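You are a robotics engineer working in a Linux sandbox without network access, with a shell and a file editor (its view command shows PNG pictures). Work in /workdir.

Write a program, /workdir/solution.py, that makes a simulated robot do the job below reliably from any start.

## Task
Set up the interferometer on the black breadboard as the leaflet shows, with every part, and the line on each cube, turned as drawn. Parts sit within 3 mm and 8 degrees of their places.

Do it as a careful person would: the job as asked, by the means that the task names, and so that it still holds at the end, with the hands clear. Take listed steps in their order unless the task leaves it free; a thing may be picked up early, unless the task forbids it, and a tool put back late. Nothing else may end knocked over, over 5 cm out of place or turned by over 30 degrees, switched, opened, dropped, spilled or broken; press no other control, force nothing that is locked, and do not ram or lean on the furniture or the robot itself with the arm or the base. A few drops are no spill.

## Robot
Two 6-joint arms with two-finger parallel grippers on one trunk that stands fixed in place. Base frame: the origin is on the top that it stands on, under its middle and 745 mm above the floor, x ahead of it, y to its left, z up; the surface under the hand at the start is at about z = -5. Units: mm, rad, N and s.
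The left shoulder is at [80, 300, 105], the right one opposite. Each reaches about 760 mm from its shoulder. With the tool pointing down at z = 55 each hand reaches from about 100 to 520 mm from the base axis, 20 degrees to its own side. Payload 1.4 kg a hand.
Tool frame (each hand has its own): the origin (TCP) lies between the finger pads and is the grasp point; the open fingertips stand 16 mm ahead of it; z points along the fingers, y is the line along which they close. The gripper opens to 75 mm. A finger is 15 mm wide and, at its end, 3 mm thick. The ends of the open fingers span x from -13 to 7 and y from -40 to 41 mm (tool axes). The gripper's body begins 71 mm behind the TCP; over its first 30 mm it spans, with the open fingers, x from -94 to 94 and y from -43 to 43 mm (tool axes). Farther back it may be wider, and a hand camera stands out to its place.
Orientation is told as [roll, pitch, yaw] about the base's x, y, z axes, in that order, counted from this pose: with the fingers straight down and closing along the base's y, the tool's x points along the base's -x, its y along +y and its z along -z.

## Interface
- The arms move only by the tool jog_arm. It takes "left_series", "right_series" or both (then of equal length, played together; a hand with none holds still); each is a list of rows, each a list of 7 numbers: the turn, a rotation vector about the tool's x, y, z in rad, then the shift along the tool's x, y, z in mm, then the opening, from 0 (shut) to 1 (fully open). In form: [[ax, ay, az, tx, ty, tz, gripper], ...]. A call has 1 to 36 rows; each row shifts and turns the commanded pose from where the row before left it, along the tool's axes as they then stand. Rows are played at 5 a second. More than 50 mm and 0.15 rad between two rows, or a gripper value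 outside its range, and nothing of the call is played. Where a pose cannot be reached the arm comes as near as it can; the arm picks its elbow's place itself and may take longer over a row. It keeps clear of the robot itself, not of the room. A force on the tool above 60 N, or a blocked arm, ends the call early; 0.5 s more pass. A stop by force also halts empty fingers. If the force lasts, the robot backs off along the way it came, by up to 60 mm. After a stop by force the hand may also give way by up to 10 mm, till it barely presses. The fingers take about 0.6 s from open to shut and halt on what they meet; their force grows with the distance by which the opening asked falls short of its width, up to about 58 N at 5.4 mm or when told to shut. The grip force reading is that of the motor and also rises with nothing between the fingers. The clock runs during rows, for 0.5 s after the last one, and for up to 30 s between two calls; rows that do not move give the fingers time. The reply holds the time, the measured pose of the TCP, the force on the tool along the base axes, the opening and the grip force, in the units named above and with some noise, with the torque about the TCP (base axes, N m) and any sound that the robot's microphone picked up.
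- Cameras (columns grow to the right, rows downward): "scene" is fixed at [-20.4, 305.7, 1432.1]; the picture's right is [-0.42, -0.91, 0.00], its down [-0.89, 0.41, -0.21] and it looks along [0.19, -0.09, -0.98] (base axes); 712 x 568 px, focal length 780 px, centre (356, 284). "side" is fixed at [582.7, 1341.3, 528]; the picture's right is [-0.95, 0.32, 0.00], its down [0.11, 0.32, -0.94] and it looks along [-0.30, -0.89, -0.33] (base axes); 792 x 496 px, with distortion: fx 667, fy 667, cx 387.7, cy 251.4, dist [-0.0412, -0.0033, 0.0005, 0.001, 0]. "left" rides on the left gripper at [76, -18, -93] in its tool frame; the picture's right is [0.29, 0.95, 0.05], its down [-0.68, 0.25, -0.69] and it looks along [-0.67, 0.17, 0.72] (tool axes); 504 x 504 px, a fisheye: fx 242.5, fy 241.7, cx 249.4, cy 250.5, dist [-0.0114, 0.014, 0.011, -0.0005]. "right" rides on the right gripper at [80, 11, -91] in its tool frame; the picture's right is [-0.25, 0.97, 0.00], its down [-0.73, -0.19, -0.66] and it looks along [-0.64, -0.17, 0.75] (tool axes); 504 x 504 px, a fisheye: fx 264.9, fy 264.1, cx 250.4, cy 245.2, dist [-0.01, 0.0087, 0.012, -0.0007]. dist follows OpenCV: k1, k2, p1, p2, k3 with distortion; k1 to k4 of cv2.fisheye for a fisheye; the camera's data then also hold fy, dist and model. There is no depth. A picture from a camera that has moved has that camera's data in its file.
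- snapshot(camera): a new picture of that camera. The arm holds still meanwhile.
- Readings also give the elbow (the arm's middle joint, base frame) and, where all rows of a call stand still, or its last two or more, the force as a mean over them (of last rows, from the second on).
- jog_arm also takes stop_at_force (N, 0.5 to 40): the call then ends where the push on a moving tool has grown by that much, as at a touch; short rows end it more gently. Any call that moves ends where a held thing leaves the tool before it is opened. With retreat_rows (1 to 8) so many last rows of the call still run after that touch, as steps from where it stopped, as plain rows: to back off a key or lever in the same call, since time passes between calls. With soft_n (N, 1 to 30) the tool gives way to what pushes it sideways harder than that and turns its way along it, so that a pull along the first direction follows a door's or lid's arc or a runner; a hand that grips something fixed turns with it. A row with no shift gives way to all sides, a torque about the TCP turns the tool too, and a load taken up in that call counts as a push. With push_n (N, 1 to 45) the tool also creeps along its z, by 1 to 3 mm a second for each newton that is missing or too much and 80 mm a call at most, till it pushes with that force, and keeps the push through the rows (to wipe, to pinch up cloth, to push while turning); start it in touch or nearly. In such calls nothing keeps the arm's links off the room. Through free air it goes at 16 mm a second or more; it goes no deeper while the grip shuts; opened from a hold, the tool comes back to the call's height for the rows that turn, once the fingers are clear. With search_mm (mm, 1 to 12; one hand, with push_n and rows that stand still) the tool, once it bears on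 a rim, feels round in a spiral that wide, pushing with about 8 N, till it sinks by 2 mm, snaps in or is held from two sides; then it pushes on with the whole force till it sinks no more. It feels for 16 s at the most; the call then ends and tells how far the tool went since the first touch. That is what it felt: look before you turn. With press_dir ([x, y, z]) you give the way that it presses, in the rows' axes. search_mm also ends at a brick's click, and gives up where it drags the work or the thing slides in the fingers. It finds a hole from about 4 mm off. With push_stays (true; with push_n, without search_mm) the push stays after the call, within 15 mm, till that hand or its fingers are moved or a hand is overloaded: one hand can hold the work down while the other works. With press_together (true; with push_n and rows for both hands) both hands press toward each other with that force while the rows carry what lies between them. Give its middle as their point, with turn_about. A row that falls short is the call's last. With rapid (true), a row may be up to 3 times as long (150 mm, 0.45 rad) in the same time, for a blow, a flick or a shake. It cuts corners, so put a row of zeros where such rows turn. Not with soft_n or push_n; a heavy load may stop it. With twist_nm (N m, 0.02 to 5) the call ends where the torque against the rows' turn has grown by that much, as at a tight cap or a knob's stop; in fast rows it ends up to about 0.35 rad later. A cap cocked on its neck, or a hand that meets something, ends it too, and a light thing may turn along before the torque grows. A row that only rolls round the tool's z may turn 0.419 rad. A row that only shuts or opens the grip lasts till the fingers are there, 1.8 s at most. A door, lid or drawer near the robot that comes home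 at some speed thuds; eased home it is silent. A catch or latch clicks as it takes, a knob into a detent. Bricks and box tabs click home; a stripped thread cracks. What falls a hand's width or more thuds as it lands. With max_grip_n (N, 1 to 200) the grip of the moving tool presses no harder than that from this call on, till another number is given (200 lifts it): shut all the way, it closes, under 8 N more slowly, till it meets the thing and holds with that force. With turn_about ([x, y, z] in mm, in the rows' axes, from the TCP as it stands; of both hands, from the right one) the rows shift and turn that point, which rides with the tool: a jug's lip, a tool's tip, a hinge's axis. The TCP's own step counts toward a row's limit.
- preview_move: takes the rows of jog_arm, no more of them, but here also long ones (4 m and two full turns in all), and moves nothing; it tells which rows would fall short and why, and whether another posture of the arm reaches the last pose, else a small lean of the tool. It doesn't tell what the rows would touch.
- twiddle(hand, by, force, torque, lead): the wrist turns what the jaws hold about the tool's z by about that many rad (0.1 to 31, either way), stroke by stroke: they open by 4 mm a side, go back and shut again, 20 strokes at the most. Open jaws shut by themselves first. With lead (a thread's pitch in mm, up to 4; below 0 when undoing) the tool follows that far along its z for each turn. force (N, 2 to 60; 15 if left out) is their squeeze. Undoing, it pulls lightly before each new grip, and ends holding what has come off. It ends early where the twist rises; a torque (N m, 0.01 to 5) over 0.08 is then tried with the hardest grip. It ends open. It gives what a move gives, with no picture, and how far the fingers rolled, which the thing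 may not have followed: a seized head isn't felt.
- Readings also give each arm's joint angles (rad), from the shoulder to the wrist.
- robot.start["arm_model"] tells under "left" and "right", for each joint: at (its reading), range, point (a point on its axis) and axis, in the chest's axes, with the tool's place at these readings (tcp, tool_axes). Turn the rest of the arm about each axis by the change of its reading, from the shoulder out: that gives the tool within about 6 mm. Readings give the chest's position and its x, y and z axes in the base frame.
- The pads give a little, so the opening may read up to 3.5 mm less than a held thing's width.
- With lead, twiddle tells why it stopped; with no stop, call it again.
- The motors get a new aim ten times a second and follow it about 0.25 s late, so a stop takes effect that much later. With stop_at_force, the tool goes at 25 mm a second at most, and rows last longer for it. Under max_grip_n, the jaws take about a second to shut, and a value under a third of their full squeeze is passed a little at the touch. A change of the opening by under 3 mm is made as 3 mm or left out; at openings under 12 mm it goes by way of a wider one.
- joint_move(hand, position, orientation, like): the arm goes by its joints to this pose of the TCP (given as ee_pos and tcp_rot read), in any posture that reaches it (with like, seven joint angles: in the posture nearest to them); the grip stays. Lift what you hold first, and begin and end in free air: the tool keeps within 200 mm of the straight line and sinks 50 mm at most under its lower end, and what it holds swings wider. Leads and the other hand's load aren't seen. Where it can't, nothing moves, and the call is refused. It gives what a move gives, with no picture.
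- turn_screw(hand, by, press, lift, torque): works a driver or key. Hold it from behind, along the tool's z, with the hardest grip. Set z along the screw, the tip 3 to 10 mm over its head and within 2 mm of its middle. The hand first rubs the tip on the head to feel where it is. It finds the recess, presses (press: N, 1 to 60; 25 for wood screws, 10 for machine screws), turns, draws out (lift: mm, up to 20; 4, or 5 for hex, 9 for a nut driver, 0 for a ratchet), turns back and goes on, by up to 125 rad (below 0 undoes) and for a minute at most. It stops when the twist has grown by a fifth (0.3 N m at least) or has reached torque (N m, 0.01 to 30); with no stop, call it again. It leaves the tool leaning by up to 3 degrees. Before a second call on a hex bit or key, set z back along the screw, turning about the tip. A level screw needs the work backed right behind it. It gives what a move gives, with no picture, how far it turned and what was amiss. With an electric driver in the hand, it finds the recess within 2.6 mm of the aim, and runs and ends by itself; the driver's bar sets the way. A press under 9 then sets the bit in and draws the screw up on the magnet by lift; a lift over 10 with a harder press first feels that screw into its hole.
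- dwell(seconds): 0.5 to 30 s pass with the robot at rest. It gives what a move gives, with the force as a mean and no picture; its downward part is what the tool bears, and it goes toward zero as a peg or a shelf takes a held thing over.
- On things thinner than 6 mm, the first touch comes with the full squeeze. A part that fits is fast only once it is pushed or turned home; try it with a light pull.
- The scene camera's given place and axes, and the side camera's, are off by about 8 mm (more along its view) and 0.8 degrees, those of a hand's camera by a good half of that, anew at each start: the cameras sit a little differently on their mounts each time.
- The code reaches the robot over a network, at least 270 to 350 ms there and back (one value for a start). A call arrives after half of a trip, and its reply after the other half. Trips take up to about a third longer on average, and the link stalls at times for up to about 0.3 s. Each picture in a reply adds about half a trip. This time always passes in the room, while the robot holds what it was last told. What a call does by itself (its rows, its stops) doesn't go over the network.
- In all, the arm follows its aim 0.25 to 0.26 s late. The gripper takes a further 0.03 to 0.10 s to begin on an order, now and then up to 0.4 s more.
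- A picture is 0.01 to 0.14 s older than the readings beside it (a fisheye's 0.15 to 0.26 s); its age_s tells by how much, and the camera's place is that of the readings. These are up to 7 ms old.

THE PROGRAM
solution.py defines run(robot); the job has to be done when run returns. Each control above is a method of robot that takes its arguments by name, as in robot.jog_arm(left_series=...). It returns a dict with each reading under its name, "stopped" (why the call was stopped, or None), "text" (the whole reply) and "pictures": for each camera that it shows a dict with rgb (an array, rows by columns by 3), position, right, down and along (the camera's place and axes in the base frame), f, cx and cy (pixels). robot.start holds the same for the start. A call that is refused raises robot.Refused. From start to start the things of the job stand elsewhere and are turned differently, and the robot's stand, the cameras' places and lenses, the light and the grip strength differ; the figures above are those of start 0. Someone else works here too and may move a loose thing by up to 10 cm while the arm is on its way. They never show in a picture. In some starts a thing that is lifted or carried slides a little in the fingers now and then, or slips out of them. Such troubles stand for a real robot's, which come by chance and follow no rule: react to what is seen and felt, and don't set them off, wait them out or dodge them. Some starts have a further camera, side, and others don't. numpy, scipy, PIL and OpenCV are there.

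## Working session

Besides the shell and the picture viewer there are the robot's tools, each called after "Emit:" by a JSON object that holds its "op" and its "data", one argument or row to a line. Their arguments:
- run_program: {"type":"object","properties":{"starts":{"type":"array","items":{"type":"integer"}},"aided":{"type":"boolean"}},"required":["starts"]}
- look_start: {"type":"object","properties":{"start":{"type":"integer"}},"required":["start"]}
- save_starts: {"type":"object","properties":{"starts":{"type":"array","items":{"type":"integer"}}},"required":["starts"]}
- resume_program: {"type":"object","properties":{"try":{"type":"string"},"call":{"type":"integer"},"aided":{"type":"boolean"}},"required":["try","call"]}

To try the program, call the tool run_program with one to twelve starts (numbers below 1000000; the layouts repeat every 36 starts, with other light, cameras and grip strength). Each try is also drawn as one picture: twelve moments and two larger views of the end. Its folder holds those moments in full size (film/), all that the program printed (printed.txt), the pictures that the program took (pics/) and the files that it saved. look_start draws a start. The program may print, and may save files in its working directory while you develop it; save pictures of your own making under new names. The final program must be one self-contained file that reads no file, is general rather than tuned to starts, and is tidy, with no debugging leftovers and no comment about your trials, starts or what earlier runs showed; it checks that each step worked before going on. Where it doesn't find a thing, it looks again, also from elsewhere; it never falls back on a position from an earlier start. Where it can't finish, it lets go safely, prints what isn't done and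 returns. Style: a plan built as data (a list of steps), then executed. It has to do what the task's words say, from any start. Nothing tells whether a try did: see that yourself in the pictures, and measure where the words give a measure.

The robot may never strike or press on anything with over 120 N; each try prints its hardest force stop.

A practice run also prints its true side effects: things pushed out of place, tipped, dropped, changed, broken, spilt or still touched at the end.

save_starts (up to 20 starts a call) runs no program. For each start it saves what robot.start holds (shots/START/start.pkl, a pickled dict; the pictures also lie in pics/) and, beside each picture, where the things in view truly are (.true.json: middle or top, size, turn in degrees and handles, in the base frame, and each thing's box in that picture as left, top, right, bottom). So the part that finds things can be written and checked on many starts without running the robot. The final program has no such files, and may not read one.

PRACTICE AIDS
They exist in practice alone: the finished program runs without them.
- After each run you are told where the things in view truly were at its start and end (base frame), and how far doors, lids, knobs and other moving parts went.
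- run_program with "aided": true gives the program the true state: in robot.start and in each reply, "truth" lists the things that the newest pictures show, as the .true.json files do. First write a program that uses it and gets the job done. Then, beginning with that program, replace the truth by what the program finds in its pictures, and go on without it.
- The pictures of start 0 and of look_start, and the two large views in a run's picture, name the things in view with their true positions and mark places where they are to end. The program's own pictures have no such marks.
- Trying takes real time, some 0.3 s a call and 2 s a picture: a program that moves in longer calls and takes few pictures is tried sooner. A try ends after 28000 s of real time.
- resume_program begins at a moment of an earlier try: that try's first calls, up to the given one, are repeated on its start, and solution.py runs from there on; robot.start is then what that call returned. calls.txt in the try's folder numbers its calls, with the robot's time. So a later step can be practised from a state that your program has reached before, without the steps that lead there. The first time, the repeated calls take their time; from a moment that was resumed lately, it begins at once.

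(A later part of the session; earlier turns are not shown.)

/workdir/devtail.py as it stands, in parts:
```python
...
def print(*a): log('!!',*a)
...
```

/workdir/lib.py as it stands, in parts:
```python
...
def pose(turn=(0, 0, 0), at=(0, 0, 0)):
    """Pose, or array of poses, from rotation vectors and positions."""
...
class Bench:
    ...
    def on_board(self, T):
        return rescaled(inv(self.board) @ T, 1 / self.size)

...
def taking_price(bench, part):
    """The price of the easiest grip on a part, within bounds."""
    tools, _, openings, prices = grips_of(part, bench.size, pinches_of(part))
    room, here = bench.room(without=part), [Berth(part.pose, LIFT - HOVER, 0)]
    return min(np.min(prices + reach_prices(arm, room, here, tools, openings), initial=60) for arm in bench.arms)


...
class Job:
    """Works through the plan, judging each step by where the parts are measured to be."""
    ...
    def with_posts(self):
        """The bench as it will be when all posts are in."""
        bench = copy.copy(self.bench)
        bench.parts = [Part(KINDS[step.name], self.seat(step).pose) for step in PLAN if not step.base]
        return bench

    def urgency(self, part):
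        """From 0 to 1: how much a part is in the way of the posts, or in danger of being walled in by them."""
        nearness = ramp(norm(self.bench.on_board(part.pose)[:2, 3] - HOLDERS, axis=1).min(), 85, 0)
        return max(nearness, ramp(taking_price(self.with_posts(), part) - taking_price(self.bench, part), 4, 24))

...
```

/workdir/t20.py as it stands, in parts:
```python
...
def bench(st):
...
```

```bash
cd /workdir && cat src/j_route.py src/k_carry.py; cat t20.py devtail.py brief.sh t56.py st.py
```

```text
# ---------------------------------------------------------------- choosing grips and ways

# The gaps from an open finger to a standing part, to a fallen one, and to what a flat part lies on.
FINGER_GAP, TIGHT_GAP, SKIM = 8, 4.5, 0.8
# A part's straight lift, and how high it waits over a berth's rim.
LIFT, HOVER = 42, 14
# A place to put a part: its pose there, how deep it sinks in, and the price of all that must follow.
Berth = namedtuple("Berth", "pose depth price")
# An arm with its tool's pose in a part's frame, the part's width there, the opening, and the whole way's price.
Grip = namedtuple("Grip", "arm tool width opening price")


def pinches_of(part):
    """The ways to pinch a part; one that has fallen may also be taken by its post, or else by its top and bottom."""
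    shape = part.kind.shape
    if not part.fallen:
        return part.kind.pinches
    if not part.has_post:
        return part.kind.pinches + [Pinch(EZ, shape.high[2], shape.middle, 2)]
    level = np.cross(EZ, part.pose[2, :3])
    axes = [unit(level)] if norm(level) > 0.3 else [EX, EY]
    return part.kind.pinches + [Pinch(axis, 2 * POST_RADIUS, z * EZ, 9 - z / 9) for axis in axes for z in (9, 22, 36)]


def rough_pinches(part):
    """Pinches from all sides, in which a fallen part turns as it will."""
    skin, pinches = part.kind.shape.skin, []
    pieces = [skin[skin[:, 2] > 46], skin[np.abs(skin[:, 2] - 22) < 10]] if part.has_post else [skin]
    for piece in pieces:
        for axis in spin(EZ, np.arange(0, 180, 20) * DEG)[:, :3, 0] @ part.pose[:3, :3]:
            pinches.append(Pinch(axis, 4 * (np.ptp(piece @ axis) // 4 + 2), (piece.min(0) + piece.max(0)) / 2, 0))
    return pinches


def grips_of(part, size, pinches):
    """Tool poses in a part's frame, each with the part's width there, the opening to come with, and a price."""
    shape, columns = part.kind.shape, []
    floor = apply(part.pose, size * np.vstack(shape.outlines))[:, 2].min()
    leans = range(-180, 180, 6) if part.fallen else range(-90, 91, 6)
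    flip, lean, back = (grid((0, 180), leans, (2, 8, 13)) * (DEG, DEG, 1)).T
    for pinch in pinches:
        width = size * pinch.width
        opening = min(width + 2 * (TIGHT_GAP if part.fallen else FINGER_GAP), FULL_OPENING)
        across = pose(Rotation.align_vectors(pinch.axis, EY)[0].as_rotvec(), size * np.array(pinch.centre))
        tools = across @ spin(EZ, flip) @ POINT_DOWN @ spin(EY, lean) @ shift(z=-back)
        lowest = apply(part.pose @ tools, finger_points(opening + 6))[..., 2].min(1)
        rise = np.clip(floor + SKIM - lowest, 0, 9) * (lean_of(part.pose @ tools) > 120 * DEG)
        tools = pose(at=np.outer(rise, part.pose[2, :3])) @ tools
        prices = pinch.price + np.minimum((lean + 0.2) ** 2 + 3 * np.maximum(lean, 0), 4) + (back / 8) ** 5 + rise / 2
        free = shape.distance(apply(tools, finger_points(width + 3)) / size).min(1) > 0
        columns.append((tools[free], np.full(free.sum(), width), np.full(free.sum(), opening), prices[free]))
    return [np.concatenate(column) for column in zip(*columns)]


def reach_prices(arm, room, berths, tools, openings):
    """For each berth and grip: the price of having the opened hand there and lifting it, or infinity."""
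    poses, depths, _ = (np.array(column) for column in zip(*berths))
    prices = np.full((len(poses), len(tools)), np.inf)
    for opening in np.unique(openings):
        hand = hand_points(opening, arm.model.mount)
        over_table = [poses[:, 2, :3] @ apply(tools, corner).T + poses[:, 2, 3:] > room.table
                      for corner in hand[ConvexHull(hand).vertices]]
        pairs = np.argwhere(np.all(over_table, 0) & (openings == opening))
        for i, j in (pairs[n:n + 3000].T for n in range(0, len(pairs), 3000)):
            T = poses[i] @ tools[j]
            q = arm.model.angles(T)
            spare = np.minimum(joint_room(q), joint_room(arm.model.angles(shift(z=depths[i] + HOVER) @ T)))
            fit = spare > 0.03
            if fit.any():
                prices[i[fit], j[fit]] = arm.risk(room, q[fit], hand) + 0.1 / spare[fit]
    return np.where(prices < Room.BLOCKED, prices, np.inf)


def taking_price(bench, part):
    """The price of the easiest grip on a part, within bounds."""
    tools, _, openings, prices = grips_of(part, bench.size, pinches_of(part))
    room, here = bench.room(without=part), [Berth(part.pose, LIFT - HOVER, 0)]
    return min(np.min(prices + reach_prices(arm, room, here, tools, openings), initial=60) for arm in bench.arms)


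class Route:
    """The cheapest ways of a part to one of some seats: straight, or by berths where it is gripped anew.

    A fallen part that has no such way is to be taken anyhow and laid down in the open.
    """

    def __init__(self, bench, part, seats):
        self.bench, self.part, self.seats = bench, part, seats
        self.arms, self.room = bench.arms, bench.room(without=part)
        self.use(pinches_of(part))
        self.weigh(self.seats)
        if np.min(self.taking + self.held) > np.min(self.taking + self.prices) + 5:
            self.allow_detours()
        self.anyhow = part.fallen and np.min(self.taking + self.held) > 120
        if self.anyhow:
            self.use(rough_pinches(part))
            shape, upside_down = part.kind.shape, lean_of(part.pose) >= 150 * DEG
            berths = self.lying_berths(np.array([*shape.lying_poses, *(shape.tipping_poses if upside_down else [])]), 3)
            self.seats = [berth._replace(price=0) for berth in berths if lean_of(berth.pose) < 150 * DEG]
            self.weigh(self.seats + [berth for berth in berths if lean_of(berth.pose) >= 150 * DEG])

    def use(self, pinches):
        """Price the taking of the part by each arm and grip; one that has failed before costs more."""
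        self.tools, self.widths, self.openings, self.prices = grips_of(self.part, self.bench.size, pinches)
        self.taking = self.reach([Berth(self.part.pose, LIFT - HOVER, 0)])[:, 0]
        for T in self.bench.failed_grips:
            gaps = nudge_of(inv(T) @ self.part.pose @ self.tools) / np.repeat([0.5, 30], 3)
            self.taking += 25 * ramp(norm(gaps, axis=1), 1, 0)

    def lying_berths(self, poses, count):
        places = [berth for berth in self.bench.free_berths(self.part, self.room) if not berth.depth][:count]
        return [Berth(berth.pose @ shift(z=1) @ turn, 0, berth.price + 4)
                for turn in lying_turns(poses, self.bench.size, 30) for berth in places]

    def allow_detours(self):
        free = self.bench.free_berths(self.part, self.room)
        berths = [berth._replace(pose=berth.pose @ turn) for turn in standing_turns(self.part.kind, 30) for berth in free]
        if self.part.fallen:
            berths += self.lying_berths(self.part.kind.shape.lying_poses, 12)
        self.weigh(self.seats + berths)

    def reach(self, berths):
        return np.array([reach_prices(arm, self.room, berths, self.tools, self.openings) for arm in self.arms])

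    def weigh(self, berths):
        """Price the rest of the way from each of these berths, and from each arm's hold by each grip."""
        prices, reach = np.array([berth.price for berth in berths]), self.reach(berths)
        self.berths, self.onward = berths, np.where(prices > 0, np.inf, 0)
        for _ in range(5):
            self.held = self.prices + np.min(reach + self.onward[:, None], 1)
            self.onward = np.where(prices > 0, prices + np.min(reach + self.held[:, None], (0, 2)), 0)

    def best_grips(self):
        """The grips for the part where it is now: the cheapest first, and no two nearly alike."""
        prices, grips = self.taking + self.held, []
        while prices.min() < np.inf:
            arm, best = np.unravel_index(prices.argmin(), prices.shape)
            grips.append(Grip(self.arms[arm], self.tools[best], self.widths[best], self.openings[best], prices.min()))
            prices[arm, max(best - 8, 0):best + 9] = np.inf
        return grips

    def best_berths(self, grip, tool):
        """The berths for the part, the cheapest first, when a grip has come out with the tool at this pose."""
        reach = reach_prices(grip.arm, self.room, self.berths, np.array([grip.tool, tool]), grip.opening)
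        prices = np.minimum(self.onward, 500) + reach.min(1)
        return [self.berths[i] for i in np.argsort(prices) if prices[i] < np.inf]


# ---------------------------------------------------------------- carrying a part

GRIP_FORCE = 45
# Where a part is aimed in each try to get it in: away from the camera, and sideways.
AIMS = [(0, 0), (-1.2, 0), (1.2, 0), (-3, 0), (3, 0), (0, 1.2), (0, -1.2), (-4.8, 0), (4.8, 0), (0, 0),
        (-2, 0), (2, 0), (-6.5, 0), (6.5, 0)]


def down_of(tool):
    """The turn about the tool's y from its z to the way that things slide between its fingers."""
    return np.arctan2(-tool[2, 0], -tool[2, 2])


class Carry:
    """One part is taken by one hand and put into a berth."""

    def __init__(self, bench, route, grip):
        self.bench, self.route, self.part, self.size = bench, route, route.part, bench.size
        self.grip, self.arm, self.tool, self.width = grip, grip.arm, grip.tool, grip.width
        self.kind, self.name = self.part.kind, self.part.kind.name
        self.down = down_of(self.part.pose @ self.tool)

    @property
    def held(self):
        """The part's pose while it is in the hand."""
        return self.arm.tool @ inv(self.tool)

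    def locate(self, view, reach):
        """Measure the part where it is believed to be."""
        found = Part(self.kind, fit_near(self.kind, self.size, [view], self.part.pose, reach))
        log("look", self.bench.presence(found, [view]), inv(self.part.pose) @ found.pose)
        if self.bench.presence(found, [view]) < 1:
            raise Lost(f"the {self.name} isn't where it was expected")
        self.part.pose = found.pose

    def approach(self):
        """Bring the open hand over the part; tells whether it had a way there."""
        arm, room = self.arm, self.bench.room()
        self.bench.park(room, but=arm)
        goal = arm.model.angles(self.part.pose @ self.tool)
        arm.asked_opening = self.grip.opening
        try:
            arm.travel(room, arm.raised(goal, 55), onward=[goal])
        except NoWay:
            return False
        return True

    def take(self):
        arm, part = self.arm, self.part
        self.locate(arm.look(), 6)
        goal = part.pose @ self.tool
        above = shift(z=LIFT) @ goal
        self.bench.failed_grips.append(goal)
        arm.follow([*arm.straight(arm.tool, above, 8), *arm.straight(above, goal, 4)])
        log("down", inv(goal) @ arm.tool)
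        gap = (inv(goal) @ arm.tool)[:3, 3]
        if norm(gap / (2, 0.8, 2)) > 1 and norm(gap) < 14:
            arm.trim(0.7)
            arm.come_down(np.zeros(3), goal[:3, 3], 0.8)
        if norm((arm.tool - goal)[:3, 3]) > 6:
            raise Trouble(f"something is in the way of the hand at the {self.name}")
        arm.set_opening(0, max_grip_n=GRIP_FORCE)
        log("closed", arm.opening - self.width, inv(goal) @ arm.tool)
        if self.route.anyhow:
            self.width = arm.opening
        if not max(self.width - 4.5, 1) < arm.opening < self.width + 2.5:
            raise Lost(f"the fingers didn't close on the {self.name}")
        self.bench.failed_grips.pop()
        self.tool = inv(part.pose) @ arm.tool @ shift(y=(inv(arm.tool) @ goal)[1, 3])
        arm.glide(shift(z=LIFT) @ arm.tool)
        self.check_hold(1)

    def check_grip(self):
        if self.arm.opening < max(self.width - 5, 1):
            raise Lost(f"the {self.name} has slipped out of the fingers")

    def check_hold(self, leeway):
        """Measure how the part sits in the fingers; returns the view."""
        arm = self.arm
        self.check_grip()
        view, down = arm.look(holding=True), down_of(arm.tool)
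        downs = np.linspace(down, self.down, 1 + int(abs(down - self.down) / 0.3))
        T = fit_held(self.kind, self.size, view.at(arm.model.mount), inv(self.tool), downs, leeway)
        log("held", [10 * outline_match(self.kind.shape, self.size, x, [view.at(arm.model.mount)]) for x in (inv(self.tool), T)], T @ self.tool, (arm.tool @ T - self.held)[:3, 3])
        self.tool, self.down = inv(T), down
        arm.load = apply(T, self.size * np.vstack(self.kind.shape.outlines)[::3])
        return view

    def hover(self, berth, aim):
        """Bring the part over the berth and measure it there; returns the target as the arm reckons it."""
        arm, over = self.arm, shift(z=berth.depth + HOVER) @ berth.pose
        if norm((self.held - over)[:3, 3]) > 15 or norm(turn_of(inv(self.held) @ over)) > 0.2:
            arm.travel(self.route.room, arm.model.angles(over @ self.tool), [arm.model.angles(berth.pose @ self.tool)])
        view = self.check_hold(0.1)
        away = unit((over - view.T)[:3, 3] * (1, 1, 0))
        return pose(at=aim @ np.array([away, np.cross(EZ, away)])) @ inv(self.bench.drift(view)) @ berth.pose

    def insert(self, target, rim):
        """Lower the part's foot past the rim to the target; tells whether it went all the way."""
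        arm, foot, place = self.arm, inv(self.tool)[:3, 3], target[:3, 3].copy()
        arm.glide(shift(z=rim + 11) @ target @ self.tool)
        arm.come_down(foot, place + (rim + 2.5) * EZ, 0.45 if rim else 3)
        log("over", (self.held - target)[:3, 3] - rim * EZ, turn_of(self.held @ inv(target)) / DEG)
        for height in np.unique(np.maximum([rim - 7, rim - 15, -3], -3))[::-1]:
            arm.glide(arm.bringing(foot, place + height * EZ), 2)
            offset = self.held[:3, 3] - place
            log("lower", height, offset)
            if offset[2] > max(height + 4.5, 0.38 * rim, rim - 12) or norm(offset[:2]) > 5:
                return not rim
            place[:2] += offset[:2]
        return True

    def put(self, berth):
        """Try to get the part into a berth; tells whether it is in."""
        for aim in AIMS:
            target = self.hover(berth, aim)
            if self.insert(target, berth.depth):
                return True
            log("MISS")
            self.arm.relax()
            self.arm.glide(shift(z=berth.depth + HOVER - (self.held - target)[2, 3]) @ self.arm.tool)
        return False

    def deliver(self):
        """Put the part into the best berth that takes it."""
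        refused = []
        for _ in range(6):
            berths = [berth for berth in self.route.best_berths(self.grip, self.tool)
                      if all(norm((berth.pose - other.pose)[:3, 3]) > 1 for other in refused)]
            for berth in berths[:1]:
                log("berth", berth.price, berth.depth)
                try:
                    if self.put(berth):
                        self.part.pose = berth.pose
                        return
                except Trouble as trouble:
                    self.check_grip()
                    print(f"While carrying the {self.name}: {trouble}.")
                refused.append(berth)
            self.route.allow_detours()
        raise Lost(f"there is no place to put the {self.name}")

    def let_go(self):
        arm = self.arm
        arm.relax()
        arm.set_opening(self.grip.opening)
        arm.load = np.zeros((0, 3))
        if arm.tool[2, 3] < self.bench.table + PART_HEIGHT + 20:
            arm.rise(50)

    def complete(self):
        """With the hand over the part: take it, deliver it and see that it stays."""
        try:
            self.take()
            self.deliver()
        finally:
            self.let_go()
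        view = self.arm.look()
        self.locate(view.at(self.bench.drift(view) @ view.T), 3)


# planner on all layouts from truth
from dev import *
from multiprocessing import Pool
import sys
def bench(st):
    b=Bench(Still(st));T=tab.truth(st)
    B=pickle.load(open('boards.pkl','rb'))[st]
    s=np.mean([t['size'][2]/88 for t in T if t['name']=='steering mirror']);z=np.median([t['foot_top_z'][0] for t in T])
    board=upright(B[0][:3,3],yaw_of(B[0]));board[2,3]=z+12*s
    import os
    if os.path.exists(f'runs/009_start{st}'):
        L=pickle.load(open(f'runs/009_start{st}/log.pkl','rb'));p=[r['pictures']['scene'] for n,k,r in L if 'scene' in r.get('pictures',{})][1];b.overviews.append(View(p,camera_pose(p)))
    b.set_board(board,s)
    v=b.overviews[0]
    # clear what the arms hide, then draw the true clutter
    ob=apply(inv(board),CELLS)/s
    for h in b.backdrop[1:]:
        m=(ob[...,1]<200)&(CELLS[...,0]>-30)&(np.abs(CELLS[...,1])<850);h[m]=b.backdrop[0][m]
    for t in T:
        k=NAME.get(t['name'])
        if k:
            P=upright([*t['centre'][:2],t['foot_top_z'][0]],(t['yaw']-(0 if k in('laser','cube') else 90))*DEG);m=KINDS[k].shape.middle*[1,1,0]
            b.parts.append(Part(KINDS[k],P@pose(at=-m*s)))
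        elif t['name']!='leaflet':
            for h in b.backdrop[1:]: raise_to(h,apply(upright(t['centre'],t['yaw']*DEG),grid((-.5,.5),(-.5,.5),[0])*t['size']),t['size'][2])
    return b
def f(st):
    b=bench(st);out=[];t0=time.time();J=Job.__new__(Job);J.bench=b;J.tries=Counter();J.setbacks=Counter()
    while e:=J.next_errand():
        J.tries[e.aim]+=1;k=e.aim.name if isinstance(e.aim,Step) else 'ASIDE'
        R=[Route(b,p,e.seats) for p in e.parts]
        C=sorted([(r,g) for r in R for g in r.best_grips()],key=lambda c:c[1].price-20*e.parts[c[0].part])
        if not C:
            J.setbacks[e.aim]+=2;out.append(f'{k} NO '+' '.join(f'{r.part.pose[:2,3].round()} {r.taking.min():.0f}' for r in R));continue
        r,g=C[0];be=r.best_berths(g,g.tool)[0];r.part.pose=be.pose;tool=g.tool
        if be.price>0 or g.price>11 or k=='ASIDE': out.append(f'{k[:2]+k[-2:]} {g.price:.0f} {g.arm.hand[0].upper()}{"y" if abs(tool[1,1])>.5 else "x"}{np.arctan2(tool[2,0],-tool[2,2])/DEG:.0f}'+('' if be.price==0 else 'h' if be.depth else 'T'))
    return f'{st} {time.time()-t0:.0f}s '+'|'.join(out)
if __name__=='__main__': print('\n'.join(Pool(2).map(f,[int(a) for a in sys.argv[1:]] or [s for s in range(36) if s!=1],1)))


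import time,traceback,sys,resource
np.set_printoptions(precision=2,suppress=True,linewidth=190)
def show(T): x=nudge_of(T);return np.r_[x[:3]/DEG,x[3:]]
ROB=[None];DUMP=[];LOG=[];_print=print
SEARCH=[]
def log(*a):
    if a[0]=='search': b=a[1];SEARCH.append(dict(i=len(ROB[0].log)-1,views=[(v.index,v.T,v.covered) for v in b.views],over=[(v.index,v.T,()) for v in b.overviews],parts=[(p.kind.name,p.pose) for p in b.parts],cells=np.packbits(a[2]),arms=[x.hand for x in b.arms]));return
    def f(x):
        if isinstance(x,str): return x
        x=np.asarray(x,float)
        if x.shape==(4,4): x=show(x)
        return '['+' '.join(f'{v:.1f}' for v in x)+']' if x.size>1 else f'{x.item():.2f}'
    LOG.append(' '.join([str(len(ROB[0].log)-1),*map(f,a)]));open('log.txt','a').write(LOG[-1]+'\n')
def print(*a): log('!!',*a)
def pics_of(views):
    return [(v.index,v.T) for v in views]
_init=View.__init__
def _vi(s,*a): _init(s,*a);s.index=len(ROB[0].log)-1;s.covered=a[2] if len(a)>2 else ()
View.__init__=_vi
def dumping(name):
    old=globals()[name]
    def f(kind,size,views,*a):
        r=old(kind,size,views,*a);DUMP.append(dict(f=name,i=len(ROB[0].log)-1,kind=kind.name,size=size,views=[(v.index,v.T,v.covered) for v in (views if isinstance(views,list) else [views])],args=a,fit=r,board=JOB[0].bench.board,tools={x.hand:x.tool for x in JOB[0].bench.arms}));return r
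    globals()[name]=f
for _n in ('fit_held','fit_near','fit_tumbled'): dumping(_n)
JOB=[None];_ji=Job.__init__
def _j(s,r): JOB[0]=s;_ji(s,r)
Job.__init__=_j
_run=run
def run(robot):
    ROB[0]=robot=Rec(robot)
    try: _run(robot)
    except Exception: print(traceback.format_exc())
    b=JOB[0].bench
    pickle.dump(dict(dump=DUMP,search=SEARCH,board=b.board,size=b.size,scene=b.scene_pose,errors={a.hand:a.model.errors for a in b.arms},parts=[(p.kind.name,p.pose) for p in b.parts]),open('dump.pkl','wb'))
    log('cpu',time.process_time(),'MB',resource.getrusage(0).ru_maxrss/1e3)
    robot.save();_print(LOG[-2][:200],LOG[-1])
#!/bin/bash
for d in "$@"; do echo "--- $d"; grep -E '==|MISS|!!|cpu|Error|Trouble|NoWay' runs/$d/log.txt | awk '{ if ($2=="MISS") {m++} else { if (m) printf " MISSx" m; m=0; if ($2=="==") {sub(/\[.*/,""); n=split($0,w," "); printf " | %s %s%s %s %s/%d", w[1], w[3], (n>8?"-h":""), substr(w[n-4],1,1), w[n-3], w[n-1]} else printf "\n%s\n", substr($0,1,150)} }' | grep -v '^$' | uniq -c | sed 's/^ *1 //'; done
# re-run searches offline
from st import *
import lib,sys
def lg(*a):
    if a[0]!='search': print(*[x if isinstance(x,str) else np.round(x*1.,2) for x in a])
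lib.log=lg;Bench.survey=lambda *a:None
ims=[]
for a in sys.argv[1:]:
    run,i=a.split(':');b=state(run,int(i));print('--',run,b.i,[k.name for k in b.missing()]);n=len(b.parts);t=time.time()
    b.search(b.cells);print(time.time()-t)
    for p in b.parts[n:]:
        V=b.views_of(p);print([round(outline_match(p.kind.shape,b.size,p.pose,[v]),2) for v in V])
        ims+=[overlay(v,p.kind.shape,b.size,p.pose,200) for v in (V*4)[:4]]
if ims: cam.sheet(ims,4)
# rebuild the bench as it was at a search of a run
from dev import *
class R0:
    Refused=Exception
def state(run,i,L=None,D=None):
    L=L or pickle.load(open(f'runs/{run}/log.pkl','rb'));D=D or pickle.load(open(f'runs/{run}/dump.pkl','rb'))
    S=[s for s in D['search'] if s['i']<=i][-1];r=R0();r.start=L[0][2];b=Bench(r)
    def V(j,T,cov):
        P=L[j][2]['pictures'];v=View(P['scene'] if j==0 else list(P.values())[0],T,cov);v.index=j;return v
    b.arms=[a for a in b.arms if a.hand in S['arms']]
    for a in b.arms: a.model.set_errors(D['errors'][a.hand])
    b.scene_pose=D['scene'];b.overviews=[V(*x) for x in S['over']];b.overviews[1:-1]=[V(3,D['scene'],())]*(S['over'][-1][0]>3);b.views=[V(*x) for x in S['views']];b.set_board(D['board'],D['size'])
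    b.parts=[Part(KINDS[k],T) for k,T in S['parts']];b.cells=np.unpackbits(S['cells']).reshape(CELLS.shape[:2])>0;b.L=L;b.D=D;b.i=S['i']
    return b
def rawview(v,c,w=110,n=220):
    z=unit(c-v.T[:3,3]);x=unit(np.cross(z,EZ));y=np.cross(z,x);g=(np.arange(n)-n/2+.5)*w/n
    return v.project(c+g[None,:,None]*x+g[:,None,None]*y)
def topmap(h,scale=2.5):
    im=(np.dstack(h)*scale).clip(0,255).astype(np.uint8);return im
def orient(im): return np.ascontiguousarray(im.transpose(1,0,2)[::-1,::-1])
```

```bash
cd /workdir && cat src/h_arm.py src/g_room.py
```

```text
# ---------------------------------------------------------------- arms

class Trouble(Exception):
    """Something didn't go as planned."""


class NoWay(Trouble):
    """A move was given up before it began."""


class Lost(Trouble):
    """A part is no longer where it was believed to be."""


def effort(poses):
    """For each step along a series of poses, the share of one row's limit that it takes."""
    steps = nudge_of(inv(poses[:-1]) @ poses[1:])
    return np.maximum(norm(steps[:, :3], axis=1) / 0.145, norm(steps[:, 3:], axis=1) / 48)


def between(knots, at):
    """Linear interpolation between the rows of knots, at fractional row numbers."""
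    return np.stack([np.interp(at, np.arange(len(knots)), column) for column in np.transpose(knots)], -1)


def eased(knots, pace=0.85):
    """A path through joint angles that starts and ends gently."""
    fine = between(knots, np.linspace(0, len(knots) - 1, 12 * len(knots) - 11))
    spent = np.r_[0, np.cumsum(effort(forward(fine)) + 1e-9)]
    count = int(spent[-1] / pace) + 3
    speed = np.minimum(np.minimum(np.arange(count), np.arange(count)[::-1]) + 1, 3)
    return between(fine, np.interp(np.cumsum(speed) / speed.sum() * spent[-1], spent, np.arange(len(fine))))


class Arm:
    """One arm: moves it along joint paths, allowing for friction, and takes its pictures."""

    def __init__(self, robot, hand):
        self.robot, self.hand = robot, hand
        self.side = 1 if hand == "left" else -1
        self.foot = shift(60, 300 * self.side, 105)
        mount = inv(self.read_pose(robot.start)) @ camera_pose(robot.start["pictures"][hand])
        self.model = ArmModel(self.foot[:3, 3], mount)
        self.rest = np.array([95 * self.side, -14, -10, 72, 0, 0]) * DEG
        self.command = self.motors = self.read_motors(robot.start)
        self.slack, self.lead = np.zeros(6), np.zeros(6)
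        self.asked_opening = self.opening = robot.start[hand + "_opening"]
        self.load = np.zeros((0, 3))
        self.first_view = self.view(robot.start["pictures"][hand])

    def read_pose(self, reply):
        turn = Rotation.from_euler("xyz", reply[self.hand + "_tcp_rot"]).as_rotvec()
        return pose(turn, reply[self.hand + "_ee_pos"]) @ POINT_DOWN

    def read_motors(self, reply):
        """The motor angles that best suit both the joint readings and the pose reading."""
        j = reply[self.hand + "_joint angles"]
        q = np.array([-self.side * j[0], j[1], j[3] - np.pi / 2, j[4],
                      self.side * (j[5] - np.pi / 2), -self.side * j[6]])
        trials = forward(q + 0.04 * DEG * np.vstack([np.zeros(6), np.eye(6)]))
        gaps = nudge_of(inv(self.read_pose(reply)) @ self.foot @ trials) / np.repeat([0.06 * DEG, 0.3], 3)
        J = gaps[1:] - gaps[0]
        return q - 0.04 * DEG * np.linalg.solve(J @ J.T + np.eye(6), J @ gaps[0])

    @property
    def angles(self):
        return self.motors + self.slack

    @property
    def tool(self):
        return self.model.tool(self.angles)

    def rows(self, commands):
        """The series that takes the commanded pose through these joint angles, at the asked opening."""
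        poses = forward(np.array([self.command, *commands]))
        grip = float(np.clip(self.asked_opening / FULL_OPENING, 0, 1))
        return {self.hand + "_series": [[*map(float, step), grip] for step in nudge_of(inv(poses[:-1]) @ poses[1:])]}

    def play(self, commands, **options):
        """Command these joint angles, one to a row; returns why the call ended early, if it did."""
        reply = self.robot.jog_arm(**self.rows(commands), **options)
        motors = self.read_motors(reply)
        self.slack = np.clip(self.slack - (motors - self.motors), -PLAY, PLAY)
        self.motors, self.opening = motors, reply[self.hand + "_opening"]
        ended = reply["stopped"] or ("out of reach" if "out of reach" in reply["text"] else None)
        self.command = motors if ended else commands[-1]
        return ended

    def can_follow(self, path):
        """Whether the robot finds this path clear of itself."""
        rows = self.rows(path[::-(len(path) // 36 + 1)][::-1])
        return "would fall short" not in self.robot.preview_move(**rows)["text"]

    def follow(self, path):
        """Go through these joint angles, with the command leading each moving joint by its friction."""
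        steps = np.diff([self.angles, *path], axis=0)
        limit = (DRAG + PLAY) * (np.abs(steps).sum(0) > LEAST_TURN)
        commands, self.lead = [self.command], self.command - self.angles
        for q, step in zip(path, steps):
            self.lead = np.clip(self.lead + 2 * limit * step / LEAST_TURN, -limit, limit)
            pieces = int(1.05 * effort(forward(np.array([commands[-1], q + self.lead])))[0]) + 1
            commands += list(np.linspace(commands[-1], q + self.lead, pieces + 1)[1:])
        commands = np.array(commands[1:] + commands[-1:])
        for chunk in np.array_split(commands, -(-len(commands) // 36)):
            ended = self.play(chunk)
            if ended:
                raise Trouble(f"the {self.hand} arm was stopped: {ended}")

    def trim(self, share):
        """In free air, what remains between command and reading is an offset to allow for."""
        self.command = self.command + share * (self.angles + self.lead - self.command)

    def glide(self, T, stride=5):
        """Move the tool straight to T, by so many mm a row."""
        self.follow(self.straight(self.tool, T, stride))

    def straight(self, start, end, stride):
        way = nudge_of(inv(start) @ end)
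        count = int(max(norm(way[3:]), 150 * norm(way[:3])) / stride) + 1
        path = self.model.angles(start @ nudge(np.outer(np.arange(1, count + 1) / count, way)))
        if joint_room(path).min() < -0.03:
            raise NoWay(f"the {self.hand} arm can't go straight there")
        return path

    def bringing(self, point, target):
        """The tool pose that brings a point of the tool to the target without turning the wrist sideways."""
        now, then = apply(inv(self.model.base), [apply(self.tool, point), target])
        swing = spin(EZ, np.arctan2(then[1], then[0]) - np.arctan2(now[1], now[0]))
        T = self.model.base @ swing @ inv(self.model.base) @ self.tool
        return pose(at=target - apply(T, point)) @ T

    def come_down(self, point, target, within):
        """Lower a point of the tool to the target, again and again until it arrives near enough or is blocked."""
        for attempt in range(8):
            T = self.bringing(point, target)
            above = shift(z=9) @ T
            self.follow([*self.straight(self.tool, above, 5), *self.straight(above, T, 2)])
            gap = apply(self.tool, point) - target
            if attempt and norm(gap) > 7:
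                return
            self.trim(0.7)
            if norm(gap[:2]) < within + 0.06 * attempt:
                return

    def relax(self):
        """Stop pressing on whatever the tool touches."""
        self.play(np.linspace(self.command, self.motors, 4)[1:])

    def set_opening(self, opening, **options):
        self.asked_opening = min(opening, FULL_OPENING)
        self.play([self.command] * 3, **options)

    def risk(self, room, q, points=None):
        """The room's price for these joint angles; points in the tool frame stand for the hand."""
        if points is None:
            points = np.vstack([hand_points(max(self.opening, self.asked_opening), self.model.mount), self.load])
        return room.risk(np.concatenate([apply(self.model.tool(q), points),
                                         apply(self.model.base, forearm_points(q))], -2))

    def raised(self, q, height):
        """Joint angles with the tool higher up, leaning outward no more than that takes."""
        T = self.model.tool(q)
        across = apply(spin(EZ, q[0]), EY)
        ways = self.model.angles(shift(z=height) @ about(T[:3, 3], spin(across, -np.arange(0, 50, 4) * DEG)) @ T)
        fit = joint_room(ways) > min(0.04, joint_room(q) - 1e-3)
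        if fit.any():
            return ways[fit.argmax()]
        return q - np.eye(6)[1] * height / max(norm((T - self.foot)[:2, 3]), 300)

    def rise(self, height):
        self.follow(eased(np.array([self.raised(self.angles, h) for h in np.linspace(0, height, 4)]), 0.2))

    def way_price(self, room, knots):
        """The price of a path for its length and its risks. It may lead out of a tight spot, but into none."""
        steps = effort(self.model.tool(knots))
        path = between(knots, np.concatenate([i + spaced(0, 1, 0.4 / (n + 0.1)) for i, n in enumerate(steps)]))
        tools = self.model.tool(path)
        low = apply(tools, np.vstack([16 * EZ, self.load]))[1:, :, 2].min(1) < room.table + PART_HEIGHT + 10
        risk = self.risk(room, path) + Room.BLOCKED * (joint_room(path) < 0)
        risk[np.logical_and.accumulate(risk >= Room.BLOCKED)] /= 20
        return ((1 + 3 * risk[1:]) @ effort(tools) + 0.15 * low @ norm(np.diff(tools[:, :2, 3], axis=0), axis=1)
                + Room.BLOCKED * (risk.max() >= Room.BLOCKED))

    def ways(self, goal):
        """Families of paths to these joint angles, from the direct to the roundabout."""
        rises, falls = ([self.raised(q, height) for height in (0, 30, 60, 100, 140, 190)] for q in (self.angles, goal))
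        for swing, bend in ((0.5, 0.5), (0.4, 1), (0.6, 0), (0, 1), (1, 0)):
            share = np.array([swing] + [bend] * 5)
            yield [rises[:up + 1] + [rises[up] + share * (falls[down] - rises[up])] + falls[down::-1]
                   for up, down in itertools.product(range(6), repeat=2)]
        for postures in self.viewpoints[:120, 1:].reshape(3, -1, 5):
            yield [rises[:4] + [np.r_[self.angles[0], q], np.r_[goal[0], q]] + falls[3::-1] for q in postures]

    def travel(self, room, goal, onward=()):
        """Go to the joint angles by the least risky way over the obstacles, if it can go onward from there."""
        for ways in self.ways(goal):
            prices = [self.way_price(room, np.array(knots)) for knots in ways]
            path = eased(np.array(ways[np.argmin(prices)]))
            if min(prices) < Room.BLOCKED and self.can_follow([*path, *onward]):
                self.follow(path)
                self.trim(0.5)
                return
        raise NoWay(f"the {self.hand} arm has no clear way")

    @cached_property
    def viewpoints(self):
        """Many joint angles that hold the hand above the parts, looking down or ahead."""
        swing, radius, height, turn, lean, aside = np.random.default_rng(0).uniform(
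            (-2.3, 80, 25, -1.7, -0.9, -0.5), (2.3, 560, 130, 1.7, 0.2, 0.5), (14000, 6)).T
        q = backward(spin(EZ, swing) @ shift(radius, 0, PART_HEIGHT + height - self.foot[2, 3])
                     @ spin(EY, lean) @ spin(EX, aside) @ spin(EZ, turn) @ POINT_DOWN)
        return q[(joint_room(q) > 0.05) & (self.side * q[:, 0] > -1.4)]

    def would_see(self, q, points):
        """For each of these joint angles: which points the camera would show, and where it would be."""
        cameras = np.float32(self.model.tool(q) @ self.model.mount)
        eyes = cameras[:, None, :3, 3]
        pixels = self.first_view.lens.project((np.float32(points) - eyes) @ cameras[:, :3, :3])
        return sample(cv2.erode(self.first_view.valid, np.ones((49, 49))), pixels) > 0.9, eyes

    def view(self, picture, holding=False):
        """The picture with the hand masked out, unless it is of a part between the fingers."""
        hulls = [] if holding else hand_hulls(self.opening)
        return View(picture, self.tool @ self.model.mount, [apply(inv(self.model.mount), hull) for hull in hulls])

    def look(self, holding=False):
        return self.view(self.robot.snapshot(camera=self.hand)["pictures"][self.hand], holding)


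# ---------------------------------------------------------------- obstacles

CELL, MAP_CORNER = 2.5, np.array([-300.0, -1100.0])
CELLS = np.float32(on_plane(np.stack(np.meshgrid(np.arange(480), np.arange(920)), -1) * CELL + MAP_CORNER))
PART_HEIGHT, CLUTTER_HEIGHT, HIGH_CLUTTER_HEIGHT, BULKY_HEIGHT = 108, 30, 55, 145
LEAFLET_DEPTH, LEAFLET_SLOPE = 200, 1.42
# Whatever stands this far beside and behind the board's middle may be another kit's leaflet.
FAR_CORNER = (485, 205)
# The camera mast and the arms' feet: x, y, radius and height.
ROBOT_PILLARS = [(0, 0, 55, 48), (0, 0, 32, 110), (0, 0, 25, 900), (60, 300, 48, 150), (60, -300, 48, 150)]


def to_cells(points):
    return (points[..., :2] - MAP_CORNER) / CELL


def disc(radius):
    return cv2.getStructuringElement(cv2.MORPH_ELLIPSE, (2 * int(round(radius / CELL)) + 1,) * 2)


def raise_to(heights, outline, height):
    """Raise the cells under the outline's convex hull to at least this height."""
    corners = cv2.convexHull(np.int32(to_cells(outline).round().clip(0, np.array(heights.shape[::-1]) - 1)))
    x, y, w, h = cv2.boundingRect(corners)
    patch = cv2.fillConvexPoly(np.zeros((h, w), np.float32), corners - (x, y), float(height))
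    np.maximum(heights[y:y + h, x:x + w], patch, out=heights[y:y + h, x:x + w])


def leaflet_heights(mask):
    """The leaflets, as ramps that rise from the straight near edges of wide patches in the mask."""
    heights = np.zeros(mask.shape, np.float32)
    wide = cv2.morphologyEx(np.uint8(mask), cv2.MORPH_OPEN, disc(50))
    near_edge = np.uint8(wide > np.roll(wide, 2, axis=1))
    segments = cv2.HoughLinesP(near_edge, 1, 0.25 * DEG, 40, minLineLength=100 / CELL, maxLineGap=60 / CELL)
    for ends in [] if segments is None else segments.reshape(-1, 2, 2) * CELL + MAP_CORNER:
        x, y = ends[1] - ends[0]
        edge = upright(on_plane(ends.mean(0)), wrap(np.arctan2(-x, y), np.pi))
        if abs(yaw_of(edge)) < 35 * DEG:
            length = np.hypot(x, y) / 2
            left, right = (length + sample(np.float32(mask), to_cells(apply(edge, grid(
                [10], side * (length + np.arange(70)), [0])))).sum() for side in (1, -1))
            depth, along, _ = np.moveaxis(apply(inv(edge), CELLS), -1, 0)
            inside = (depth < LEAFLET_DEPTH) & (along > -right) & (along < left)
            heights = np.maximum(heights, inside * LEAFLET_SLOPE * depth)
    return heights


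def backdrop(views, board, size, table):
    """Heights of whatever covers the table in overhead views: from the sure to the worst case."""
    pixels = [view.project(CELLS + EZ * table) for view in views]
    seen = np.any([sample(view.valid, at) > 0.5 for view, at in zip(views, pixels)], 0)
    covered = np.all([sample(view.bare_table, at) < 0.5 for view, at in zip(views, pixels)], 0)
    on_board = apply(inv(board), CELLS)[..., :2] / size
    covered &= np.any(np.abs(on_board) > np.add(BOARD_HALF, 8), -1)
    sure = leaflet_heights(covered & seen & (on_board[..., 1] > 130))
    far_corners = covered & (np.abs(size * on_board[..., 0]) > FAR_CORNER[0])
    sure[far_corners] = np.clip(LEAFLET_SLOPE * (size * on_board[far_corners, 1] - FAR_CORNER[1]), 0, 300)
    sure[np.all(np.abs(on_board) < BOARD_HALF, -1)] = BOARD_THICK * size
    for x, y, radius, height in ROBOT_PILLARS:
        sure[norm(CELLS - np.float32([x, y, 0]), axis=-1) < radius] = height
    bulky = cv2.morphologyEx(np.uint8(covered), cv2.MORPH_OPEN, disc(21)) & (np.abs(on_board[..., 0]) > 440)
    likely = np.maximum(sure, CLUTTER_HEIGHT * covered)
    worst = np.max([sure, HIGH_CLUTTER_HEIGHT * covered, BULKY_HEIGHT * bulky], 0)
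    solid = np.maximum(sure, seen * np.maximum(CLUTTER_HEIGHT * covered, BULKY_HEIGHT * bulky) - 6)
    return [np.float32(heights) for heights in (sure, likely, worst, worst, solid)]


def sight(eyes, points):
    """From 0 to 1, how good each line of sight is: steep enough, and clear of the robot's pillars."""
    rays = points - eyes
    quality = ramp(-unit(rays)[..., 2], 0.15, 0.6)
    for *place, radius, height in ROBOT_PILLARS:
        share = np.sum((np.float32(place) - eyes[..., :2]) * rays[..., :2], -1) / (np.sum(rays[..., :2] ** 2, -1) + 1)
        nearest = eyes + np.clip(share, 0, 1)[..., None] * rays
        quality = quality * ((norm(nearest[..., :2] - place, axis=-1) > radius + 8) | (nearest[..., 2] > min(height, 500)))
    return quality


class Room:
    """Height maps of the obstacles, widened by growing margins."""

    MARGINS = (2.5, 5, 10, 22, 0)
    HEADROOMS = (0, 3, 6, 13, 0)
    PRICES = (1000, 4, 1, 0.25, 12)
    BLOCKED = 1000

    def __init__(self, table, backdrop, outlines=()):
        self.table = table
        things = np.zeros(CELLS.shape[:2], np.float32)
        for outline in outlines:
            raise_to(things, outline, outline[:, 2].max() - table + 1)
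        widened = np.dstack([cv2.dilate(np.maximum(heights, things), disc(margin))
                             for heights, margin in zip(backdrop, self.MARGINS)])
        self.maps = widened + np.float32(self.HEADROOMS) * ((widened > 1.2 * BOARD_THICK) | (np.array(self.PRICES) < 2))

    def risk(self, points):
        """The price of nearness for each set of points; BLOCKED or more if they would touch."""
        heights = sample(self.maps, to_cells(points), cv2.INTER_NEAREST)
        return np.sqrt(np.sum(points[..., 2:] - self.table < heights, -2)) @ self.PRICES
```

```bash
cd /workdir && cat dev.py && cat > t59.py <<'E'
from t20 import *
import sys
for st in map(int,sys.argv[1:]):
    b=bench(st);J=Job.__new__(Job);J.bench=b;J.tries=Counter();J.setbacks=Counter()
    print('--',st)
    for p in b.parts:
        print(p.kind.name,b.on_board(p.pose)[:2,3].round(),p.pose[:2,3].round(),'now %.1f later %.1f'%(taking_price(b,p),taking_price(J.with_posts(),p)),'urg %.2f'%J.urgency(p))
E
OMP_NUM_THREADS=1 python3 t59.py 12 15 30
```

```text
from lib import *
import cam,tab,pickle,time
np.set_printoptions(precision=2,suppress=True,linewidth=190)
def rpose(r,h): return pose(Rotation.from_euler('xyz',r[h+'_tcp_rot']).as_rotvec(),r[h+'_ee_pos'])@POINT_DOWN
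FOOT={'left':[60,300,105],'right':[60,-300,105]}
def mk(run):
    st=pickle.load(open(f'runs/{run}/log.pkl','rb'))[0][2]
    return {h:ArmModel(FOOT[h],inv(rpose(st,h))@camera_pose(st['pictures'][h])) for h in FOOT}
def picq(M,p): return backward(inv(pose(at=FOOT[p['name']]))@camera_pose(p)@inv(M[p['name']].given_mount))
NAME={'diode laser':'laser','expander lens':'lens','steering mirror':'mirror','beam trap':'trap','cube platform':'platform','phase plate holder':'plate holder','fringe screen':'screen','beam splitter cube':'cube','phase plate':'plate'}
def wviews(st):
    V,B,s,E,MT=pickle.load(open(f'w{st}.pkl','rb'))
    return [View(p,T,[apply(inv(MT[p['name']]),h) for h in hand_hulls(75)] if p['name']!='scene' else ()) for p,T in V],B,s
def overlay(v,shape,s,T,n=300,w=None,txt='',others=()):
    c=apply(T,shape.middle*s);w=w or 2.3*shape.radius
    z=unit(c-v.T[:3,3]);x=unit(np.cross(z,EZ));y=np.cross(z,x);g=(np.arange(n)-n/2+.5)*w/n
    im=sample(v.rgb,v.project(c+g[None,:,None]*x+g[:,None,None]*y),cv2.INTER_CUBIC).copy()
    for (sh,TT),col in zip([(shape,T),*others],[(255,0,255),(0,255,255),(255,255,0)]*9):
      P=visible_features(sh,s,TT,v)[0];P=P[v.shows(P)]-v.T[:3,3];P=P/(P@z)[:,None]*norm(c-v.T[:3,3])
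      for p in P: cv2.circle(im,(int((p@x*n/w+n/2-.5)*8),int((p@y*n/w+n/2-.5)*8)),7,col,-1,cv2.LINE_AA,3)
    return cam.label(im,txt)
class Still:
    Refused=Exception
    def __init__(s,st): s.start=pickle.load(open(f'shots/{st}/start.pkl','rb'))
    def snapshot(s,camera): return s.start
class Replay:
    class Refused(Exception): pass
    def __init__(s,run):
        s.log=pickle.load(open(f'/workdir/runs/{run}/log.pkl','rb'));s.start=s.log[0][2];s.i=0
    def __getattr__(s,n):
        if n.startswith('__'): raise AttributeError(n)
        def f(**k):
            s.i+=1;m,kk,r=s.log[s.i];assert m==n,(s.i,m,n);return r
        return f
class Fake:
    """kinematic stand-in: no friction, pictures of the start"""
    Refused=Exception
    def __init__(s,st):
        s.start=pickle.load(open(f'shots/{st}/start.pkl','rb'));s.T={h:rpose(s.start,h) for h in FOOT};s.n=0;s.rows=0
    def snapshot(s,camera): return s.start
    def jog_arm(s,**k):
        r={'stopped':None,'text':''};s.n+=1
        for h in FOOT:
            for row in k.get(h+'_series',[]):
                assert norm(row[:3])<=.15 and norm(row[3:6])<=50;s.T[h]=s.T[h]@nudge(np.array(row[:6]));r[h+'_opening']=row[6]*75.5;s.rows+=1
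            T=s.T[h];q=backward(inv(pose(at=FOOT[h]))@T);g=1 if h=='left' else -1
            r[h+'_ee_pos']=T[:3,3];r[h+'_tcp_rot']=Rotation.from_matrix((T@POINT_DOWN)[:3,:3]).as_euler('xyz');r[h+'_joint angles']=[-g*q[0],q[1],0,q[2]+np.pi/2,q[3],g*q[4]+np.pi/2,-g*q[5]]
        return r
-- 12
laser [167. 147.] [ 450. -356.] now 0.2 later 0.2 urg 0.00
lens [ 208. -213.] [  73. -423.] now 0.9 later 0.9 urg 0.00
platform [-132. -104.] [165. -57.] now 1.0 later 60.0 urg 1.00
platform [-168.  158.] [439.  -2.] now 0.3 later 0.3 urg 0.00
mirror [ -98. -197.] [  69. -100.] now 0.3 later 0.3 urg 0.00
mirror [  8. -76.] [ 204. -203.] now 0.9 later 60.0 urg 1.00
plate holder [ 340. -134.] [ 165. -557.] now 0.3 later 0.3 urg 0.00
screen [-234.  105.] [378.  65.] now 0.2 later 0.2 urg 0.00
trap [-40. 211.] [ 504. -133.] now 1.8 later 1.8 urg 0.00
cube [328. 119.] [ 431. -527.] now 1.7 later 1.7 urg 0.00
cube [185. 210.] [ 518. -370.] now 20.7 later 16.5 urg 0.00
plate [330.  53.] [ 362. -534.] now 0.3 later 0.3 urg 0.00
-- 15
laser [ 27. 184.] [465. -63.] now 2.8 later 2.8 urg 0.00
lens [459. -12.] [ 250. -473.] now 0.2 later 0.2 urg 0.00
platform [-356.  -57.] [251. 324.] now 0.3 later 0.3 urg 0.00
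platform [-354.  164.] [466. 310.] now 1.6 later 1.5 urg 0.00
mirror [ -12. -176.] [116.  -5.] now 0.2 later 0.2 urg 0.00
mirror [ 93. 226.] [ 502. -129.] now 2.6 later 2.3 urg 0.00
plate holder [-137. -220.] [ 80. 120.] now 0.5 later 0.5 urg 0.00
screen [-224.   27.] [326. 191.] now 0.2 later 0.2 urg 0.00
trap [-69. 203.] [489.  30.] now 2.1 later 2.1 urg 0.00
cube [269. 246.] [ 513. -302.] now 33.8 later 33.8 urg 0.00
cube [363.  62.] [ 328. -384.] now 1.9 later 1.9 urg 0.00
plate [347. 219.] [ 482. -377.] now 1.6 later 1.6 urg 0.00
-- 30
laser [-117.  122.] [444. -22.] now 0.3 later 0.3 urg 0.00
lens [315. 258.] [ 609. -411.] now 5.2 later 5.2 urg 0.00
platform [-371.  -94.] [221. 194.] now 0.3 later 0.3 urg 0.00
platform [149. 177.] [ 519. -264.] now 1.9 later 3.2 urg 0.00
mirror [-105.  194.] [512. -27.] now 2.3 later 2.1 urg 0.00
mirror [ 334. -147.] [ 235. -465.] now 0.2 later 0.2 urg 0.00
plate holder [ 312. -243.] [ 144. -453.] now 0.7 later 0.7 urg 0.00
screen [-235.  -59.] [266.  71.] now 0.2 later 0.3 urg 0.00
trap [-353.  128.] [429. 198.] now 0.2 later 0.2 urg 0.00
cube [ 90. 224.] [ 557. -205.] now 16.7 later 60.0 urg 1.00
cube [  80. -115.] [ 242. -226.] now 8.9 later 15.1 urg 0.47
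plate [406. -41.] [ 340. -522.] now 0.2 later 0.2 urg 0.00
```

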